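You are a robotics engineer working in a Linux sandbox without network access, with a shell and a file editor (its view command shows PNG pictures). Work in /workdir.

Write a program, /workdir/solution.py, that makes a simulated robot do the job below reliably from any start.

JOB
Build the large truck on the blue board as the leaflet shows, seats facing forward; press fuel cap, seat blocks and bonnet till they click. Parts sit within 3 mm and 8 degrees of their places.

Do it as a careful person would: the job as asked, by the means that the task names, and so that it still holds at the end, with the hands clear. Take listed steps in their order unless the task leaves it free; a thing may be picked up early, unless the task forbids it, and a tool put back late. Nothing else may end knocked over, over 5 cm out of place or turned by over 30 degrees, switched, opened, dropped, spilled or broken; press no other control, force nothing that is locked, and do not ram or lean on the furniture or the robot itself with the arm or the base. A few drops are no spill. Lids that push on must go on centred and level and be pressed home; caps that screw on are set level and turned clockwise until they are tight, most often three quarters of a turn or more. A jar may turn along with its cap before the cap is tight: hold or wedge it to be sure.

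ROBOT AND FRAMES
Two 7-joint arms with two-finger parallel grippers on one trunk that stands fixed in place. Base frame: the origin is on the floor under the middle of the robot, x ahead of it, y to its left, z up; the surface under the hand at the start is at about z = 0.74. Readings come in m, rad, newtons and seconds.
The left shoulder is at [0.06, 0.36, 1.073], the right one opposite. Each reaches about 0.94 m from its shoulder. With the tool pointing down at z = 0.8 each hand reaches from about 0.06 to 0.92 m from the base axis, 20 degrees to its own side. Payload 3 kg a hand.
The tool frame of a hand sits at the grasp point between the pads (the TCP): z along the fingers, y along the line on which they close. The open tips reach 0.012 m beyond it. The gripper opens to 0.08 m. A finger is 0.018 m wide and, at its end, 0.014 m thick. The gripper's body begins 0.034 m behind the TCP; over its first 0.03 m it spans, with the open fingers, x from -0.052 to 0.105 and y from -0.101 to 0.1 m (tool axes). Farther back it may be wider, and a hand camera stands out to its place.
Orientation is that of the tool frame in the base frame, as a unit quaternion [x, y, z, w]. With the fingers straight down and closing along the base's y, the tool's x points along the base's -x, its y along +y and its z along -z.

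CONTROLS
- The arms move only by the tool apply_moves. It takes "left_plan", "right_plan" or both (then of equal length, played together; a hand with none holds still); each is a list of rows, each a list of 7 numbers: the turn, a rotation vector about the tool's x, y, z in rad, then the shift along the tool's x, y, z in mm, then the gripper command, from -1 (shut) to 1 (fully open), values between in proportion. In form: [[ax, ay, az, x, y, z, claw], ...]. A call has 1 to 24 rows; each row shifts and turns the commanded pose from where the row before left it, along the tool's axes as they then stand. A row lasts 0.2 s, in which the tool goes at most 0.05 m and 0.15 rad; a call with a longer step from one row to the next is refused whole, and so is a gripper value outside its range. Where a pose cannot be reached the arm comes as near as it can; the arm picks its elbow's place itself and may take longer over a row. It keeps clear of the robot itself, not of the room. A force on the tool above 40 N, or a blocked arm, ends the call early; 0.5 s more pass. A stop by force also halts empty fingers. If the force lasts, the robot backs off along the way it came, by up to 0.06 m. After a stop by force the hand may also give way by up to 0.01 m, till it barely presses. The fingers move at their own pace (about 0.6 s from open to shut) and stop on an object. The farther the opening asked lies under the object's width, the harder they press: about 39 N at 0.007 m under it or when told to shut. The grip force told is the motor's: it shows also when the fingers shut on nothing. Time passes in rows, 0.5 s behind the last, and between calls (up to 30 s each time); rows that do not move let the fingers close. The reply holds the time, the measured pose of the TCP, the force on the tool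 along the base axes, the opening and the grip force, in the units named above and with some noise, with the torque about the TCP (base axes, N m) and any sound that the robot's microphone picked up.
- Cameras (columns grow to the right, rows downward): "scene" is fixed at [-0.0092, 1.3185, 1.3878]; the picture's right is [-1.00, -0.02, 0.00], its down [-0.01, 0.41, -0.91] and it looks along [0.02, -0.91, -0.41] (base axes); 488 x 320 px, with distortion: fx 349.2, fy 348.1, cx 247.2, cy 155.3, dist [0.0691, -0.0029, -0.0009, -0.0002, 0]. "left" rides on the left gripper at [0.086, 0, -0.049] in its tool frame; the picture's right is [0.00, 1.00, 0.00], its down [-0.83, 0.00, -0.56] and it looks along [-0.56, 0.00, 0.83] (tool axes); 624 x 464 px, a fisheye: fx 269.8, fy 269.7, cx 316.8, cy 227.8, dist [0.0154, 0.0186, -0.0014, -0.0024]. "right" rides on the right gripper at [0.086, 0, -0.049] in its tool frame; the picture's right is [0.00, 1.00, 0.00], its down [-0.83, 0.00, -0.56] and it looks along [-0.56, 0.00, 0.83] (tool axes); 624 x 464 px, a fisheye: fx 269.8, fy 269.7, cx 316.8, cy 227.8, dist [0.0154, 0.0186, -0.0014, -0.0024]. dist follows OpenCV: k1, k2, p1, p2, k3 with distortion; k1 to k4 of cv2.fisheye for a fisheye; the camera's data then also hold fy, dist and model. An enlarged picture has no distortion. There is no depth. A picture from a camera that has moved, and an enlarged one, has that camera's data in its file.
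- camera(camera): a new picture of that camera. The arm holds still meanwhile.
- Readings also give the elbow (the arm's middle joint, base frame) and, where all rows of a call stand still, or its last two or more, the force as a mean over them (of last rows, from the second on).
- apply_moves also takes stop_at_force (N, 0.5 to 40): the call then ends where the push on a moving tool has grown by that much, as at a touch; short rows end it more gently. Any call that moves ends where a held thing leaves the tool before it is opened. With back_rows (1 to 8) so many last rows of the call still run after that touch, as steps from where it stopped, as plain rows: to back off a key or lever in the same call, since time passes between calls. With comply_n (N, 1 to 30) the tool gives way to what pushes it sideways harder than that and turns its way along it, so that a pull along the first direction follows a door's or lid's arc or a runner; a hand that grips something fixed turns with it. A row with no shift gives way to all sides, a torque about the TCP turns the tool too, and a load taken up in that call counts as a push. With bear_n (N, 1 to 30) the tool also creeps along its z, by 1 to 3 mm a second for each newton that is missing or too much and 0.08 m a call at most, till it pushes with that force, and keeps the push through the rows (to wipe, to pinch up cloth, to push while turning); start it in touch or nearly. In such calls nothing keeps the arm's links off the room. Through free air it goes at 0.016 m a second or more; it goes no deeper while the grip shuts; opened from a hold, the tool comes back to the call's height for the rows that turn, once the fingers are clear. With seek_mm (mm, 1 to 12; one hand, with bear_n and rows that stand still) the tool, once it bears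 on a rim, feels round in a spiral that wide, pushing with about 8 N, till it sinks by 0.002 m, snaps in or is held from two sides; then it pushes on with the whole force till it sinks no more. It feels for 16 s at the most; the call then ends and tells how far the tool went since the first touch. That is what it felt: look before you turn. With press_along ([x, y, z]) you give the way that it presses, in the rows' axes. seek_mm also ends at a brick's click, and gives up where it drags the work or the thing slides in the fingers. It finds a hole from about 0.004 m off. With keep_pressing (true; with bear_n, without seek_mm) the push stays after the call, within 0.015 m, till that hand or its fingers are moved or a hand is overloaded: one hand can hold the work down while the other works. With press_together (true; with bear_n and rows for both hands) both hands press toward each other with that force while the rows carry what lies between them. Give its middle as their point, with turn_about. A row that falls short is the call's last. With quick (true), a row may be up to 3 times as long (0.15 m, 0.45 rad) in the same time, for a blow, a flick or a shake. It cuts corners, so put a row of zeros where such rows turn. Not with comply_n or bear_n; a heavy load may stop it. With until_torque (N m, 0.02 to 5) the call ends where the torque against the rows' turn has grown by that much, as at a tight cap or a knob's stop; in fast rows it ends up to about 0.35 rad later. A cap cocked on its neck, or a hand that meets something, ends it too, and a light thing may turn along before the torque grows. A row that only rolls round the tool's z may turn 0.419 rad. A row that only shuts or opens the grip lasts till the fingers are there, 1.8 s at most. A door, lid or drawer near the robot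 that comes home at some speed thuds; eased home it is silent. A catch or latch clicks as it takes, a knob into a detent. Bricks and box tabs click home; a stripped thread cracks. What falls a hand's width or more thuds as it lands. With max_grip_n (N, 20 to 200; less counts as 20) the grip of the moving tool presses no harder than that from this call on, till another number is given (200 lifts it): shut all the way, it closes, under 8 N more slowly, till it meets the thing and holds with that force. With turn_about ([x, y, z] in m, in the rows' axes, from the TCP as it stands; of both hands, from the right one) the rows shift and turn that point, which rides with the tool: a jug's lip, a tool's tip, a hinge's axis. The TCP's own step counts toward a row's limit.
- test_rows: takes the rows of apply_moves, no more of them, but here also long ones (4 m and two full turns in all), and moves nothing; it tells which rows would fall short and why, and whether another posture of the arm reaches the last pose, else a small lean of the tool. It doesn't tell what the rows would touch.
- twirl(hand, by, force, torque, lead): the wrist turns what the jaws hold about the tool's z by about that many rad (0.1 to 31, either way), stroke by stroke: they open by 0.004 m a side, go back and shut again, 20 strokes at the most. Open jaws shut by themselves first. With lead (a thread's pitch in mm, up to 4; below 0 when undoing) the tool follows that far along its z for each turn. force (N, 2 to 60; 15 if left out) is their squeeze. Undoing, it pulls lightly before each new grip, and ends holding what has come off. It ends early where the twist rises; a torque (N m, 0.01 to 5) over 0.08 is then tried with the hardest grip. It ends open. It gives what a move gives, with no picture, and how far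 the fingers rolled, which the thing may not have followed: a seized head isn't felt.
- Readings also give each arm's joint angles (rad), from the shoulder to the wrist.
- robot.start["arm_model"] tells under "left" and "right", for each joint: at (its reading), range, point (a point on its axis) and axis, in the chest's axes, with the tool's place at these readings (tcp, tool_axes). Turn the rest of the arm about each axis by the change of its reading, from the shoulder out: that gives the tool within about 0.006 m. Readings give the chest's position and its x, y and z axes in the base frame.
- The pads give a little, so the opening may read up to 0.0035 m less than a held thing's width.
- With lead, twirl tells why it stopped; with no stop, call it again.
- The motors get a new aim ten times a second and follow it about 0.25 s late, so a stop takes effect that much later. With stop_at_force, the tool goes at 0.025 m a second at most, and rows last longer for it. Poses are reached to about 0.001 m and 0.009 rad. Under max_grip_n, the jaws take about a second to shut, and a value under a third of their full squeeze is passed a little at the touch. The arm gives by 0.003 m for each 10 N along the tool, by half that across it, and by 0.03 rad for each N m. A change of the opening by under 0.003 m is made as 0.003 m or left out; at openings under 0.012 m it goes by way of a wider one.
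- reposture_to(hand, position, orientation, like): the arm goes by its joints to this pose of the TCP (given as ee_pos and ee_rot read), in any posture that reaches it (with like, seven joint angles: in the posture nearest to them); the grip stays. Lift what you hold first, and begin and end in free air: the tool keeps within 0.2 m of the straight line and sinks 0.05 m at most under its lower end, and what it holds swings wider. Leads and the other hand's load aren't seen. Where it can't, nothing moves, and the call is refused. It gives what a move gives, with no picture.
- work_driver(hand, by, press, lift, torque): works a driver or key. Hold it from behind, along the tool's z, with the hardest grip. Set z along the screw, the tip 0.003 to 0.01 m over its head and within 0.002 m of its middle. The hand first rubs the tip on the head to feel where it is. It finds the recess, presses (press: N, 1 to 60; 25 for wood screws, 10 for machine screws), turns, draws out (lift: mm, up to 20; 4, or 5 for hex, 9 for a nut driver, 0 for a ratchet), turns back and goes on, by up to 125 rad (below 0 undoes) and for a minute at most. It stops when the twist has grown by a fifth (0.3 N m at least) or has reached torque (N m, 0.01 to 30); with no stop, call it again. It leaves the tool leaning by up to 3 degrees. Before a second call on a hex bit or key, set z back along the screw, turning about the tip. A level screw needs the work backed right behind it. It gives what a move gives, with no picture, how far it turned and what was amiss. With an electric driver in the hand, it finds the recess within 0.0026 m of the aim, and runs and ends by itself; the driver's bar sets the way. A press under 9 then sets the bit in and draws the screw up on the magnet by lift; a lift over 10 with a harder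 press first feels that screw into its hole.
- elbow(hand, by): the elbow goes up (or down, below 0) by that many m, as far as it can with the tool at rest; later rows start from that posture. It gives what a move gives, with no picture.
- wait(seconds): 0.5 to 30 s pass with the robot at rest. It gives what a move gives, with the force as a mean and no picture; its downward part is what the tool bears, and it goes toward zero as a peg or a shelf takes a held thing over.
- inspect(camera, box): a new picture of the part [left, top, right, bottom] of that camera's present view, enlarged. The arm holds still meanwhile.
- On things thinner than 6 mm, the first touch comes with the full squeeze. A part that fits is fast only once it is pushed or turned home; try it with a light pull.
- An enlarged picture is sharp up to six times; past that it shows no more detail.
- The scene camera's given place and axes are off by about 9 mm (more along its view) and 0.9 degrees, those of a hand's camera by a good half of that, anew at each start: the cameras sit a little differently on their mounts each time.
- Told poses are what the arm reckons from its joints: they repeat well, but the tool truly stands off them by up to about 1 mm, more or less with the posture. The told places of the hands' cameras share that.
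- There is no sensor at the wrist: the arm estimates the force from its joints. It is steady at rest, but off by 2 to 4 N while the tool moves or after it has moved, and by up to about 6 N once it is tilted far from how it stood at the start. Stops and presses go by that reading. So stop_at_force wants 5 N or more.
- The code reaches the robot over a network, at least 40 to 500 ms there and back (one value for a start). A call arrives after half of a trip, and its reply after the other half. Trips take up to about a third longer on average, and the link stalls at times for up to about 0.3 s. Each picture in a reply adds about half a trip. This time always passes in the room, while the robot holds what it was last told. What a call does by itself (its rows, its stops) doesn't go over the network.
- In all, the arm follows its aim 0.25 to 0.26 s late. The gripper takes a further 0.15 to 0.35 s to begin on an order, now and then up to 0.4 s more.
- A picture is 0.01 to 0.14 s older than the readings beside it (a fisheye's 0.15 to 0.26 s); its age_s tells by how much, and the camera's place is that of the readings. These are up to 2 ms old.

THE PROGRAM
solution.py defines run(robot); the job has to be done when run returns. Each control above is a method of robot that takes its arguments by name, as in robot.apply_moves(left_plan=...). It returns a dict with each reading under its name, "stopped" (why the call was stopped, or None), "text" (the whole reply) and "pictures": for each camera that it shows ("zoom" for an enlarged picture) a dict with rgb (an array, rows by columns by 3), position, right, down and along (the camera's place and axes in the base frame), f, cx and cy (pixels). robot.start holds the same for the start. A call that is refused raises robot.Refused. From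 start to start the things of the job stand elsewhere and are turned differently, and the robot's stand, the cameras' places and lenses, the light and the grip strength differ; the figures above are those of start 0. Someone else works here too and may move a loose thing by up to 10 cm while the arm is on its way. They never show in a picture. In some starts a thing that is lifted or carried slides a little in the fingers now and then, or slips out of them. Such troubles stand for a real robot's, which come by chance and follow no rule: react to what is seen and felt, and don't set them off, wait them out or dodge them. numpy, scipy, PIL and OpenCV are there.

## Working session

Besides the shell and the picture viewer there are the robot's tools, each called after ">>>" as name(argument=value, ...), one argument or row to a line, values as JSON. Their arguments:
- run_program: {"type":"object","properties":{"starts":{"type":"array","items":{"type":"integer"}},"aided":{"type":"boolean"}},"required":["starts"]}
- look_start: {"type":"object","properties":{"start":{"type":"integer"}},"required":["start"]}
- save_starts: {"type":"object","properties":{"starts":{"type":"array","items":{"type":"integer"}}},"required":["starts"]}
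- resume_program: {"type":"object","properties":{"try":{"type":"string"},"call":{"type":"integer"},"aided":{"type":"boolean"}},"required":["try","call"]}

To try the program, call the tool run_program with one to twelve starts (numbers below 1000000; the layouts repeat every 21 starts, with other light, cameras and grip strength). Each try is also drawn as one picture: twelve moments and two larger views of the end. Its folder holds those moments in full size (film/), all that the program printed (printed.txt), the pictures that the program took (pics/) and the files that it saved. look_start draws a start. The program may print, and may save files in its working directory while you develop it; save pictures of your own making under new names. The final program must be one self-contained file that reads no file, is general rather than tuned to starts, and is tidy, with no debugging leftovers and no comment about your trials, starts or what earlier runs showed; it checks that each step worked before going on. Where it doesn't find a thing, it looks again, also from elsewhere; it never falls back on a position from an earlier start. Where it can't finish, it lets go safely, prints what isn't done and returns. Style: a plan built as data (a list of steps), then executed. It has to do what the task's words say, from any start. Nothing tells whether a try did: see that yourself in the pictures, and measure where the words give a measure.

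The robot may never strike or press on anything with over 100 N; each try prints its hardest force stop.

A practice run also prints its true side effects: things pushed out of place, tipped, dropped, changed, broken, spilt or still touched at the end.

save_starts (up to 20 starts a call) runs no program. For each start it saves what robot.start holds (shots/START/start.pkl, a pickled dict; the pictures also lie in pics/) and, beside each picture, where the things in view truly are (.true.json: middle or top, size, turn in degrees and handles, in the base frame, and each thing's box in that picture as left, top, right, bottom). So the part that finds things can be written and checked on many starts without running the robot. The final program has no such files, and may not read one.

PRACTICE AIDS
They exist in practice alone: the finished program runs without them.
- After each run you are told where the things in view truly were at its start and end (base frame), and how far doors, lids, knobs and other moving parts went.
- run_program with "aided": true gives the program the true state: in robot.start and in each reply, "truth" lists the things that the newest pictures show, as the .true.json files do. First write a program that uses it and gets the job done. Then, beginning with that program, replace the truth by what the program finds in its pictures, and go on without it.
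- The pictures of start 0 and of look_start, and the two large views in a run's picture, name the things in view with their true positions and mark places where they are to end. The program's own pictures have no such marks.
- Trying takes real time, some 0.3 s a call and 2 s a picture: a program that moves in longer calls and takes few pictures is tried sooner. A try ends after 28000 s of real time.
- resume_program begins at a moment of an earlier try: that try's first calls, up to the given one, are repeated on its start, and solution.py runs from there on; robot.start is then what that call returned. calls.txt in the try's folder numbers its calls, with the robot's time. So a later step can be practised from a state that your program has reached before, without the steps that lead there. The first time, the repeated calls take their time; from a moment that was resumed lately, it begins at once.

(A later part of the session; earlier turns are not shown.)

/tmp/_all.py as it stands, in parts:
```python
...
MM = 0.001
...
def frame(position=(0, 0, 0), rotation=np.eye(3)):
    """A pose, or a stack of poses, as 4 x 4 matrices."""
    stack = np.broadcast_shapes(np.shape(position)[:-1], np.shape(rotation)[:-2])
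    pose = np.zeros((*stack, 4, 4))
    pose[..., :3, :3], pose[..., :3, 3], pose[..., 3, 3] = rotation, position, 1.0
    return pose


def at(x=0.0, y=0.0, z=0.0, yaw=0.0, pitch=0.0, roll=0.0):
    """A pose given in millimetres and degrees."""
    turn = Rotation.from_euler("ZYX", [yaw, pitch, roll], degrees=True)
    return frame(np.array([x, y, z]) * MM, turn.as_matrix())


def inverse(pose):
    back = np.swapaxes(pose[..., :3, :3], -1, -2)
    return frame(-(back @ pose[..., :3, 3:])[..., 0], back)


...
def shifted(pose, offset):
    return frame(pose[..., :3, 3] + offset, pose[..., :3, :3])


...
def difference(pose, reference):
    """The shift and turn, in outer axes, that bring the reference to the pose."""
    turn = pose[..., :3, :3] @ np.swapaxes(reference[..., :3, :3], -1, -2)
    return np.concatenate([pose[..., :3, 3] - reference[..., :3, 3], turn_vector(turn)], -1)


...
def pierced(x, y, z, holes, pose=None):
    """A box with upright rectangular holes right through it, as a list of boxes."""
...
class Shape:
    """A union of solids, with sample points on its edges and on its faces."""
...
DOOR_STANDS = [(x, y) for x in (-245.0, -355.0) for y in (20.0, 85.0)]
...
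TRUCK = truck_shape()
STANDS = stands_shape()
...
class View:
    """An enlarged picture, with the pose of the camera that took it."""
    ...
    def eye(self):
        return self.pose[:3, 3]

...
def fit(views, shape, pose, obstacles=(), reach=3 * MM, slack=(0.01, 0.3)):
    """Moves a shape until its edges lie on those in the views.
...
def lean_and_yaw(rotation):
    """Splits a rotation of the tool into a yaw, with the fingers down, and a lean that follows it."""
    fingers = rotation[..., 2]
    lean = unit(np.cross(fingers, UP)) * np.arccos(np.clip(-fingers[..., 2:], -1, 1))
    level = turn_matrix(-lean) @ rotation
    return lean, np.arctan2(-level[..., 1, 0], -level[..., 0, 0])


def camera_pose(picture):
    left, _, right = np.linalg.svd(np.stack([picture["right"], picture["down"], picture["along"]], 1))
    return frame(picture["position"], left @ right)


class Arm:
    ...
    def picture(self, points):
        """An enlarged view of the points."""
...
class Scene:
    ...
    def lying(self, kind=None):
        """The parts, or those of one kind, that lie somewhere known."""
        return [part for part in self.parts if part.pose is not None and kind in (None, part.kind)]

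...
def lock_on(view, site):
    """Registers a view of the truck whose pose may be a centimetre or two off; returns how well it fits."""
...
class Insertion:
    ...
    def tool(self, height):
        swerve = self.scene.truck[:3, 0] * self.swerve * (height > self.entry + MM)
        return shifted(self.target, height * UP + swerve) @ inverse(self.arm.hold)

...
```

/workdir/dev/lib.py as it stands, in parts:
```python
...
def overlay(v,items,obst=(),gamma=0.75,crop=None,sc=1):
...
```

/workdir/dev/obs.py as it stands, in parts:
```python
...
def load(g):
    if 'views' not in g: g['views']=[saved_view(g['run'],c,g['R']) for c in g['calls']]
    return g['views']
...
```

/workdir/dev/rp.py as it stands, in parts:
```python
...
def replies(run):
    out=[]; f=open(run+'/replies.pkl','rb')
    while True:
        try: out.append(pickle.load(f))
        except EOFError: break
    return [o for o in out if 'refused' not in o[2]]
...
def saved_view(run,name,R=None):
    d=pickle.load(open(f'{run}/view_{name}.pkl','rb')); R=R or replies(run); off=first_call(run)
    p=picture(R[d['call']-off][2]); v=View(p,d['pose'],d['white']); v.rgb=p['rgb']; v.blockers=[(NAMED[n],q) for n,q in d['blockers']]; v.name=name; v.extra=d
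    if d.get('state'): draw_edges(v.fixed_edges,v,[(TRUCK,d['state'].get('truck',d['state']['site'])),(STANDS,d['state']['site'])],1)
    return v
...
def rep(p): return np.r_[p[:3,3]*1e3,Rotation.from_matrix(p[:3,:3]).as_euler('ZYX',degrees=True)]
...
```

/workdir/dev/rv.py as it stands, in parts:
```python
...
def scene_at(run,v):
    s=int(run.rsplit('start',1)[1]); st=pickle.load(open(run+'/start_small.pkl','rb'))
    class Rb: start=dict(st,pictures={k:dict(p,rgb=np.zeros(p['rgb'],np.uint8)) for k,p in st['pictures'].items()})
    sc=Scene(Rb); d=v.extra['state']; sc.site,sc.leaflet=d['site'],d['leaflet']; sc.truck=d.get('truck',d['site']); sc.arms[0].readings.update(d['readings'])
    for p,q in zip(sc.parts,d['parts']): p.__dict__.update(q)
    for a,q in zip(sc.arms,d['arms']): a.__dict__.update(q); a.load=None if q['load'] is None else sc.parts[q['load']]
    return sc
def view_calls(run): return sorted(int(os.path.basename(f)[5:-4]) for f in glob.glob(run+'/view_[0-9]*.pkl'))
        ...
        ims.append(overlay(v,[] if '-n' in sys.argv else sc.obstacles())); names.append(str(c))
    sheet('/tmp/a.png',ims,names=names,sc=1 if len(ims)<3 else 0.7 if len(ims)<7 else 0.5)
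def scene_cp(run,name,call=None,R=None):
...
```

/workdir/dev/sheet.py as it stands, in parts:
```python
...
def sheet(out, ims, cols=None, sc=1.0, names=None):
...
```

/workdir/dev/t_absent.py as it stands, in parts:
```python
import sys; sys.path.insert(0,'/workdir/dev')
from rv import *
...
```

```bash
cd /workdir; export OMP_NUM_THREADS=1 OPENBLAS_NUM_THREADS=1; ls runs/032_start16 | grep -v "^view_\|^cp_\|^rep" | head; cat > /tmp/an.py <<'E'
import sys; sys.path.insert(0,'/workdir/dev')
from rv import *
np.set_printoptions(precision=1,suppress=True)
run='runs/'+sys.argv[1]; R=replies(run); C=view_calls(run)
one=Shape(pierced(30, 7, (0, 10), [(25.6, 2.2)]),spacing=2.0,colour='wood')
for c in map(int,sys.argv[2:]):
    c=min(C,key=lambda k:abs(k-c)); v=saved_view(run,c,R); sc=scene_at(run,v); v.fixed_edges[:]=0
    print(c,'site',sc.site[:3,3]*1e3,np.degrees(np.arctan2(sc.site[1,0],sc.site[0,0])).round(2),'doors',[ (rep(inverse(sc.site)@p.pose)).round(0).tolist() for p in sc.lying('door')])
    for x,y in DOOR_STANDS:
        p=sc.site@at(x,y)
        best=max((fit([v],one,shifted(p,(dx*MM,dy*MM,0)),[],3*MM,np.diag([1e4,1e4,1e8,1e6,1e6,1e2])) for dx in (-4,0,4) for dy in (-4,0,4)),key=lambda f:f.score)
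        if best.count>40: print('   stand',x,y,round(best.score,2),best.count,difference(best.pose,p)*1e3)
E
python3 /tmp/an.py 033_start16 521 555 557 559 561 563 573 604 634
```

```text
calls.txt
film
film.png
log.txt
pics
printed.txt
solution.py
start_small.pkl
521 site [666.3  13.5 744. ] -90.73 doors [[-245.0, 20.0, 0.0, 0.0, -0.0, 1.0], [-253.0, 86.0, 2.0, -2.0, 5.0, 1.0], [-246.0, 85.0, -1.0, -0.0, -1.0, -1.0], [-353.0, 86.0, 7.0, 0.0, -2.0, 1.0]]
   stand -245.0 20.0 0.3 188 [-0.9  3.   0.  -0.   0.   3.8]
   stand -245.0 85.0 0.36 173 [-1.3  2.8  0.  -0.   0.   3.4]
   stand -355.0 20.0 0.34 188 [-1.2  2.5  0.  -0.   0.   3.7]
   stand -355.0 85.0 0.41 177 [-1.8  2.6  0.  -0.   0.   2.4]
555 site [666.3  13.5 744. ] -90.73 doors [[-245.0, 20.0, 0.0, 0.0, -0.0, 1.0], [-253.0, 86.0, 2.0, -2.0, 5.0, 1.0], [-246.0, 85.0, -1.0, -0.0, -1.0, -1.0], [-29.0, 58.0, 32.0, -0.0, 0.0, 0.0]]
   stand -245.0 20.0 0.34 170 [ 0.   3.8  0.  -0.  -0.  -3.8]
   stand -245.0 85.0 0.34 186 [-0.1  3.8  0.  -0.  -0.  -5.4]
557 site [666.3  13.5 744. ] -90.73 doors [[-245.0, 20.0, 0.0, 0.0, -0.0, 1.0], [-246.0, 85.0, -1.0, -0.0, -1.0, -1.0], [-29.0, 58.0, 32.0, -0.0, 0.0, 0.0]]
   stand -245.0 20.0 0.37 188 [-4.2  5.3  0.  -0.  -0.1  2.6]
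   stand -245.0 85.0 0.27 205 [  0.3   4.8   0.   -0.    0.  -16. ]
   stand -355.0 20.0 0.36 188 [-4.4  4.2  0.   0.  -0.1  2.6]
   stand -355.0 85.0 0.31 205 [ 0.   4.8  0.   0.   0.  -5.7]
559 site [666.3  13.5 744. ] -90.73 doors [[-245.0, 20.0, 0.0, 0.0, -0.0, 1.0], [-246.0, 85.0, -1.0, -0.0, -1.0, -1.0], [-33.0, 60.0, 32.0, -0.0, 0.0, 0.0]]
   stand -245.0 20.0 0.37 188 [-4.4  4.4  0.   0.  -0.1  2.4]
   stand -245.0 85.0 0.36 205 [ 0.8  4.3 -0.   0.   0.   0.7]
   stand -355.0 85.0 0.34 213 [-0.   4.4  0.   0.   0.   4.2]
561 site [666.3  13.5 744. ] -90.73 doors [[-245.0, 20.0, 0.0, 0.0, -0.0, 1.0], [-246.0, 85.0, -1.0, -0.0, -1.0, -1.0], [-33.0, 59.0, 32.0, 0.0, 0.0, 0.0]]
   stand -245.0 20.0 0.36 197 [ 1.   4.9 -0.   0.   0.1  1.8]
   stand -245.0 85.0 0.35 206 [-0.2  5.   0.   0.   0.  -1.9]
   stand -355.0 20.0 0.36 214 [1.  4.5 0.  0.  0.1 1.6]
   stand -355.0 85.0 0.25 134 [  0.9   4.3   0.    0.   -0.  -23. ]
563 site [666.3  13.5 744. ] -90.73 doors [[-245.0, 20.0, 0.0, 0.0, -0.0, 1.0], [-246.0, 85.0, -1.0, -0.0, -1.0, -1.0], [-33.0, 58.0, 32.0, 0.0, 0.0, 0.0]]
   stand -245.0 20.0 0.39 204 [ -0.9   5.1  -0.   -0.    0.  -16.9]
   stand -245.0 85.0 0.34 206 [-0.3  5.1  0.  -0.  -0.   2.9]
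   stand -355.0 20.0 0.38 200 [0.8 5.  0.  0.  0.1 0.8]
   stand -355.0 85.0 0.25 206 [ 0.4  5.2  0.   0.  -0.   4.3]
573 site [666.3  13.5 744. ] -90.73 doors [[-245.0, 20.0, 0.0, 0.0, -0.0, 1.0], [-358.0, 25.0, 1.0, -179.0, 1.0, 1.0], [-246.0, 85.0, -1.0, -0.0, -1.0, -1.0], [-28.0, 58.0, 32.0, -0.0, 0.0, 0.0]]
   stand -245.0 20.0 0.29 187 [ 0.7  0.2  0.  -0.   0.   1.9]
   stand -245.0 85.0 0.33 213 [-0.2  0.1  0.  -0.  -0.  -1.1]
604 site [666.3  13.5 744. ] -90.73 doors [[26.0, 59.0, 32.0, -0.0, 0.0, 0.0], [-358.0, 25.0, 1.0, -179.0, 1.0, 1.0], [-246.0, 85.0, -1.0, -0.0, -1.0, -1.0], [-30.0, 59.0, 32.0, -0.0, 0.0, 0.0]]
   stand -245.0 20.0 0.42 188 [ 0.2  1.5  0.  -0.   0.   1.6]
   stand -245.0 85.0 0.43 177 [ 0.6  1.1  0.  -0.  -0.   2.5]
634 site [666.3  13.5 744. ] -90.73 doors [[28.0, 58.0, 32.0, -0.0, 0.0, 0.0], [-358.0, 25.0, 1.0, -179.0, 1.0, 1.0], [-28.0, -57.0, 32.0, -0.0, 0.0, 0.0], [-28.0, 58.0, 32.0, -0.0, 0.0, 0.0]]
   stand -245.0 20.0 0.35 187 [ 0.1  0.2  0.  -0.   0.   1.4]
   stand -245.0 85.0 0.33 206 [-0.   0.3  0.  -0.   0.  -0.9]
   stand -355.0 20.0 0.3 187 [ 0.6  0.3  0.  -0.   0.   4.9]
   stand -355.0 85.0 0.33 213 [ 0.1  0.2  0.  -0.   0.  -6.8]
```

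```bash
cd /workdir; export OMP_NUM_THREADS=1 OPENBLAS_NUM_THREADS=1; cat > /tmp/an2.py <<'E'
import sys; sys.path.insert(0,'/workdir/dev')
from rv import *
np.set_printoptions(precision=1,suppress=True)
for f in sorted(glob.glob('runs/0[123]*/cp_cal.pkl')):
    d=pickle.load(open(f,'rb')); s=d['site']
    print(f[5:-11],s[:3,3]*1e3,'yaw err mrad',round((np.arctan2(s[1,0],s[0,0])+np.pi/2)*1e3,1),[difference(a['mount_error'],np.eye(4))*1e3 for a in d['arms']])
E
python3 /tmp/an2.py | sed 's/array//g; s/  */ /g'; head -30 runs/032_start16/calls.txt | cut -c1-100; cat dev/rp.py | head -60
```

```text
010_start0 [465.6 64.8 744.9] yaw err mrad -0.1 [([-1.7, -1.3, -5.5, 1.8, -3.5, 1.2]), ([-0.6, 1.4, -1.2, -0.9, -2.8, 8.6])]
010_start1 [464.6 65. 745.5] yaw err mrad -1.8 [([ 2.3, -2.3, -6.5, -1.7, 0.9, 2.9]), ([ 0. , 1.5, 0.2, 3.6, -3.4, 5.7])]
011_start2 [414.4 115. 745.1] yaw err mrad -1.0 [([-1.1, -0.4, -8.4, 4.7, 3.2, 0.7]), ([ 0.7, 2.2, 3.3, 3.6, -3.1, 0.4])]
011_start3 [414.7 65.5 745.4] yaw err mrad 0.3 [([ 2.8, 1.3, -0.9, -3.2, -9. , -0.7]), ([-1. , -7.1, 1.9, 4.1, -0.4, 3.6])]
011_start4 [464.9 65.2 745.1] yaw err mrad -0.8 [([ 7.2, 3.7, -0.6, -0.9, 10.7, -4.3]), ([-6.2, 1.4, 1. , 4.3, -0.7, 0.6])]
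011_start5 [465.4 -84.3 745.1] yaw err mrad -2.2 [([ 4. , -1.4, 0.4, -2.2, -1.9, -6.3]), ([-1.9, -0.2, -2.6, 0.3, 1.2, -4.8])]
011_start6 [565.3 14.7 744.9] yaw err mrad -1.0 [([ 1. , -0.5, -1.4, 5.8, 5.4, 0.2]), ([ 6.3, 7. , -5.2, 2.9, -7.4, -1.5])]
011_start7 [465.5 -84.4 745. ] yaw err mrad -0.3 [([-0.6, -3.2, -7.3, 1.1, -4.2, 5.8]), ([ 5.2, -3.2, 0.7, -6.6, 2.4, -0.1])]
011_start8 [614.7 65.4 745.6] yaw err mrad -1.9 [([-4.1, -1.4, 3.6, -8.5, 3.1, 2.3]), ([-1. , 1.2, -4.3, -3.3, 5.5, -0.1])]
011_start9 [515.6 15.4 745.8] yaw err mrad -1.7 [([-3.8, 0.5, 1.1, 3.6, 2. , 0. ]), ([-3.7, -0.5, 4.1, -3.8, 2.9, 0.3])]
012_start1 [464.3 65. 744.9] yaw err mrad -1.7 [([ 2.1, -2.9, -6. , -1.6, 1.4, 3.2]), ([ 0.5, 1.2, 0.4, 3.3, -3.4, 5.4])]
014_start0 [465.6 64.8 745.1] yaw err mrad 0.3 [([-1.7, -1.2, -5.4, 1.3, -2.5, 0.9]), ([-0.8, 1.4, -1.1, -0.2, -2.6, 7.5])]
014_start1 [464.3 64.9 745.3] yaw err mrad -1.4 [([ 2.3, -2.7, -6.2, -1.7, 1.7, 3.3]), ([ 0.1, 1.3, 0.2, 3.1, -2.9, 5.1])]
019_start0 [465.5 64.8 745.1] yaw err mrad 0.6 [([-1.7, -1.1, -5.5, 1.5, -3.1, 0.9]), ([-0.7, 1.2, -1.1, -0. , -2.7, 7.3])]
019_start1 [464.3 64.8 745.1] yaw err mrad -2.2 [([ 2.1, -2.8, -6. , -1.8, 1. , 3.7]), ([ 0.4, 1.1, 0.3, 3. , -3.7, 5.4])]
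023_start0 [465.6 65. 745.3] yaw err mrad 0.1 [([-1.8, -1.1, -5.7, 1.2, -2.9, 1.5]), ([-0.8, 1.5, -1.4, -0.2, -3. , 8.5])]
023_start2 [414.4 114.9 745.5] yaw err mrad -1.6 [([-1.4, -0.2, -8.8, 4.9, 2.9, 1.1]), ([ 0.7, 2.3, 2.8, 3.9, -2.9, 0.9])]
023_start3 [414.7 65.5 745.3] yaw err mrad -0.2 [([ 2.9, 1. , -0.7, -3.3, -9.1, -0.1]), ([-1. , -7.1, 1.9, 4.1, -0.1, 3.5])]
023_start4 [464.8 65.3 744.9] yaw err mrad -0.6 [([ 7.2, 3.6, -0.6, -1.1, 11. , -4.5]), ([-6.4, 1.3, 1. , 4.3, -0.6, 0.6])]
024_start3 [414.7 65.4 744.8] yaw err mrad 0.0 [([ 2.9, 0.7, -0.3, -3.1, -9.1, -0. ]), ([-1. , -7.5, 2.5, 4.1, 0.1, 3.6])]
024_start4 [464.7 65.3 745.1] yaw err mrad -0.9 [([ 7.3, 3.5, -0.6, -1.1, 11. , -4.4]), ([-6.2, 1.4, 0.9, 4.2, -0.5, 0.7])]
024_start5 [465.4 -84.4 745.4] yaw err mrad -2.2 [([ 4.1, -1.2, 0. , -2.3, -2.1, -6.2]), ([-1.9, 0.1, -2.8, 0.3, 0.9, -5.1])]
024_start6 [565.5 14.7 744.7] yaw err mrad -2.6 [([ 1.2, -0.6, -1.4, 5.4, 4.3, 1.6]), ([ 6. , 7.1, -4.9, 3.3, -7.5, 0.3])]
025_start1 [464.4 64.9 745.5] yaw err mrad -2.4 [([ 2.4, -2.6, -6.6, -1.5, 1. , 3.9]), ([ 0.4, 1.5, -0.1, 3.2, -3.6, 5.9])]
025_start7 [465.7 -84.5 744.3] yaw err mrad -2.3 [([ 0.3, -3.7, -6.4, 0.1, -6.5, 6.8]), ([ 5.1, -3.5, 1.2, -6.4, 1.2, 1.7])]
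025_start8 [614.6 65.3 745.8] yaw err mrad -2.4 [([-4.1, -1.1, 3.3, -8.6, 2.7, 3.1]), ([-1. , 1.4, -4.5, -3.3, 5.3, -0. ])]
025_start9 [515.6 15.6 745.6] yaw err mrad -1.9 [([-3.9, 0.4, 1.2, 3.6, 2. , 0.1]), ([-3.7, -0.6, 4.2, -4. , 2.8, 0.4])]
028_start10 [615.7 64.6 745. ] yaw err mrad -3.2 [([ 5.9, -0.3, -4.8, -1. , -6.1, -2. ]), ([ 0.7, 0.9, 6.5, -3.6, -4.9, 2.1])]
028_start11 [515.4 64.5 745.2] yaw err mrad -0.2 [([ 1.8, -0.7, 1.2, 7.6, 6.4, 4.9]), ([ 0.7, 1.2, -11.2, -3.1, 4.2, 2.9])]
028_start12 [514.6 -84.9 745.4] yaw err mrad -1.5 [([ 1.8, 0.5, 2.7, 1.4, -2.3, 4. ]), ([-2.7, 1.1, 10.2, -4. , -3.4, -8.5])]
028_start13 [564.6 15. 745.3] yaw err mrad -0.8 [([ 5.3, -0.1, -5.4, 1.3, -7.6, 3.8]), ([ 8.3, -1.8, 1.9, 0.6, -0.3, 2.4])]
032_start12 [514.6 -85. 745.6] yaw err mrad -0.8 [([ 1.8, 0.6, 2.6, 1.3, -1.9, 3.2]), ([-3. , 1.3, 10.2, -3.4, -1.5, -8.7])]
032_start14 [665.1 15.2 745.3] yaw err mrad -1.9 [([-4.7, 3.1, 6.9, -6.1, 10.5, 1.4]), ([-0.3, 3.1, 0.7, -1.2, 6.6, 6. ])]
032_start15 [464.9 115.5 745.1] yaw err mrad -0.5 [([-2.3, 2.4, 3. , -9.2, 4.9, 2.6]), ([ 0.1, -1. , -1.3, -1.8, 3.8, -4. ])]
032_start16 [666.3 13.5 744. ] yaw err mrad -12.8 [([ 4.9, -1.2, -9.1, -4.2, 3.9, 4.9]), ([-4.3, 4.7, -2. , -7.3, -5.4, 8.4])]
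1 2.1 s apply_moves
2 3.8 s apply_moves
3 3.9 s camera
4 4.2 s camera
5 7.9 s apply_moves
6 10.7 s apply_moves
7 10.9 s inspect
8 16.8 s apply_moves
9 17.0 s inspect
10 21.6 s apply_moves
11 21.8 s inspect
12 25.5 s apply_moves
13 25.7 s inspect
14 31.3 s apply_moves
15 36.5 s apply_moves
16 38.5 s apply_moves
17 38.7 s inspect
18 44.7 s apply_moves
19 44.9 s inspect
20 49.2 s apply_moves
21 49.4 s inspect
22 53.3 s apply_moves
23 53.5 s inspect
24 57.6 s apply_moves
25 57.8 s inspect
26 61.2 s apply_moves
27 61.4 s inspect
28 63.8 s apply_moves
29 64.0 s inspect
30 67.5 s apply_moves
from lib import *
def replies(run):
    out=[]; f=open(run+'/replies.pkl','rb')
    while True:
        try: out.append(pickle.load(f))
        except EOFError: break
    return [o for o in out if 'refused' not in o[2]]
def picture(r):
    p=list(r['pictures'].values())[0]; return dict(p,rgb=cv2.imdecode(p['rgb'],1))
NAMED=dict(SHAPES,TRUCK=TRUCK,STANDS=STANDS,BOARD=BOARD,PALM=PALM,FINGER=FINGER,LEAFLET=LEAFLET,PALM_FRONT=PALM_FRONT)
def saved_view(run,name,R=None):
    d=pickle.load(open(f'{run}/view_{name}.pkl','rb')); R=R or replies(run); off=first_call(run)
    p=picture(R[d['call']-off][2]); v=View(p,d['pose'],d['white']); v.rgb=p['rgb']; v.blockers=[(NAMED[n],q) for n,q in d['blockers']]; v.name=name; v.extra=d
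    if d.get('state'): draw_edges(v.fixed_edges,v,[(TRUCK,d['state'].get('truck',d['state']['site'])),(STANDS,d['state']['site'])],1)
    return v
def first_call(run):
    return int(open(run+'/first.txt').read()) if os.path.exists(run+'/first.txt') else 0
def rep(p): return np.r_[p[:3,3]*1e3,Rotation.from_matrix(p[:3,:3]).as_euler('ZYX',degrees=True)]
if __name__=='__main__':
    R=replies(sys.argv[1]); off=first_call(sys.argv[1]); a,b=(int(sys.argv[2]),int(sys.argv[3])) if len(sys.argv)>2 else (off,off+len(R))
    for i in range(max(a-off,0),min(b-off+1,len(R))):
        n,kw,r=R[i]; h=next((k[:-5] for k in kw if k.endswith('_plan')),kw.get('hand',kw.get('camera')))
        s='%d %s %s'%(i+off,n[:7],(h or '-')[0])
        if h and h+'_ee_pos' in r:
            T=frame(r[h+'_ee_pos'],Rotation.from_quat(r[h+'_ee_rot']).as_matrix()); le,ya=lean_and_yaw(T[:3,:3])
            s+=' t%.1f n%d p%s lean%.1f yaw%.1f F%s o%.1f'%(r['t'],len(kw.get(h+'_plan',[])),np.round(T[:3,3]*1e3,1),np.degrees(norm(le)),np.degrees(ya),np.round(r[h+'_force'],0),r[h+'_opening']*1e3)
            if '-j' in sys.argv: s+=' q%s'%np.array(r[h+'_joint angles'])
            s+=' '+' '.join('%s=%s'%(k,np.round(v,1)) for k,v in kw.items() if not k.endswith('_plan') and k!='hand')
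            keys=set(r)-{'stopped','text','t','chest position','chest axes','head pan, tilt','pictures'}
            s+=' '.join(' %s:%s'%(k,r[k]) for k in keys if not k.startswith(('left_','right_')))
            if r['stopped']: s+=' STOP '+str(r['stopped'])[:110]
            if '-t' in sys.argv: s+='\n   '+' | '.join(l for l in r['text'].splitlines() if not l.startswith(('left_','right_','chest','head','t:')))
        elif n=='test_rows': s+=' '+r['text'][:200].replace('\n',' ')
        print(s)
```

```bash
cd /workdir; export OMP_NUM_THREADS=1 OPENBLAS_NUM_THREADS=1; cat > dev/t_cal.py <<'E'
import sys; sys.path.insert(0,'/workdir/dev')
from rv import *
np.set_printoptions(precision=1,suppress=True,linewidth=200)
def sightings_of(run):
    R=replies(run); d=pickle.load(open(run+'/cp_cal.pkl','rb'))
    true=frame(np.r_[np.round((d['site'][:2,3]-0.015)/0.05)*0.05+0.015,0.745],at(yaw=-90)[:3,:3])
    first=min(view_calls(run)); out=[]
    for i,(n,kw,r) in enumerate(R[:first]):
        if n=='inspect' and len(out)<14:
            p=picture(r); v=View(p,camera_pose(p)); v.rgb=p['rgb']; out.append((i,kw['camera'],v,r))
    return true,d,out
if __name__=='__main__':
    run='runs/'+sys.argv[1]; true,d,S=sightings_of(run); ims=[]
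    for i,h,v,r in S:
        told=v.pose; tool=frame(r[h+'_ee_pos'],Rotation.from_quat(r[h+'_ee_rot']).as_matrix())
        sc=lock_on(v,true)
        print(i,h,round(sc,2),difference(inverse(told)@v.pose,np.eye(4))*1e3,'tool',rep(tool)[:3],np.degrees(lean_and_yaw(tool[:3,:3])[1]).round())
        ims.append(overlay(v,[(TRUCK,true),(STANDS,true)]))
    sheet('/tmp/a.png',ims,names=[str(s[0]) for s in S],sc=0.5)
E
python3 dev/t_cal.py 032_start14;python3 dev/t_cal.py 032_start16
```

```text
Traceback (most recent call last):
  File "/workdir/dev/t_cal.py", line 15, in <module>
    told=v.pose; tool=frame(r[h+'_ee_pos'],Rotation.from_quat(r[h+'_ee_rot']).as_matrix())
                            ~^^^^^^^^^^^^^
KeyError: 'left_ee_pos'
Traceback (most recent call last):
  File "/workdir/dev/t_cal.py", line 15, in <module>
    told=v.pose; tool=frame(r[h+'_ee_pos'],Rotation.from_quat(r[h+'_ee_rot']).as_matrix())
                            ~^^^^^^^^^^^^^
KeyError: 'left_ee_pos'
```

View /tmp/a.png

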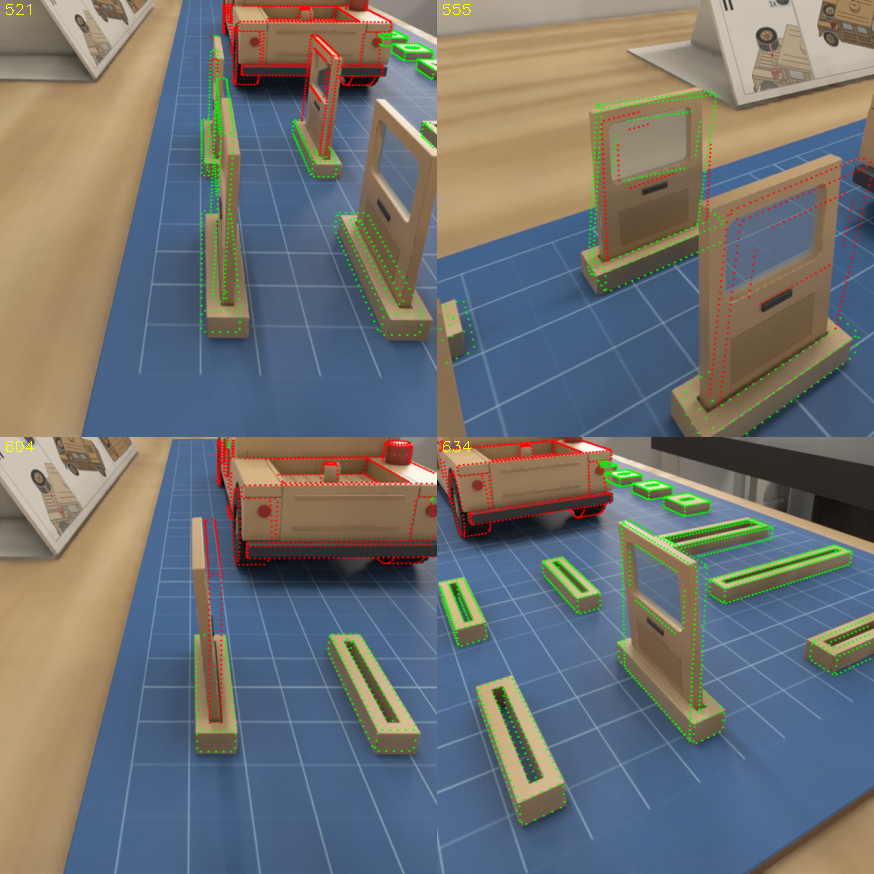

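```bash
cd /workdir; export OMP_NUM_THREADS=1 OPENBLAS_NUM_THREADS=1; sed -i 's/out.append((i,kw\[.camera.\],v,r))/out.append((i,kw["camera"],v,R[i-1][2]))/; s/len(out)<14/len(out)<8/' dev/t_cal.py; python3 dev/t_cal.py 032_start14;python3 dev/t_cal.py 032_start16
```

```text
8 left 0.54 [-5.8  3.4  7.8 -6.9 12.4  0.3] tool [595.4  -9.3 974.8] 20.0
10 left 0.59 [-4.7  3.4  7.2 -6.6 11.6  0.3] tool [671.3  81.6 973.9] -100.0
12 left 0.62 [-4.6  2.7  7.1 -5.6 11.   0.1] tool [626.3   6.1 983.1] -165.0
14 left 0.59 [-4.7  3.3  6.9 -5.5 11.8 -1. ] tool [659.3  14.2 986.4] -120.0
18 right 0.45 [-1.4  1.9  0.3 -4.9  7.7  5. ] tool [594.6  38.  973. ] -20.0
20 right 0.53 [-0.3  2.6  0.8  0.8  8.5  4.4] tool [672.2 -55.8 972.9] 100.0
22 right 0.55 [-0.2  3.2  1.1 -1.9  8.2  4. ] tool [627.6  23.3 982.6] 165.0
24 right 0.53 [ 0.2  3.4  0.8 -0.   6.5  5.7] tool [660.8  13.5 986.1] 120.0
7 left 0.32 [  5.7  -3.7  -6.2 -11.7  14.1  -6.6] tool [596.1 -25.3 972.4] 20.0
9 left 0.3 [  8.8   4.1  -5.7  11.6  -7.  -12. ] tool [675.1  68.1 973.5] -100.0
11 left 0.61 [ 3.8  0.5 -9.6 -3.8  9.1 -6.8] tool [629.7 -10.6 983.7] -165.0
13 left 0.57 [ 3.1  0.3 -9.7 -3.  10.1 -8.4] tool [663.4  -0.6 985.9] -120.0
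17 right 0.5 [-4.4  4.6 -3.4 -6.5  2.3 -0.5] tool [596.4  22.8 973.1] -20.0
19 right 0.58 [-5.6  6.6 -1.8 -8.5  3.3 -2.7] tool [674.  -71.3 971.7] 100.0
21 right 0.6 [-5.9  5.9 -3.  -7.1 -1.  -3.3] tool [629.1   6.5 983.5] 165.0
23 right 0.58 [-5.1  6.6 -2.1 -9.3 -0.  -1.8] tool [662.2  -3.8 984.9] 120.0
```

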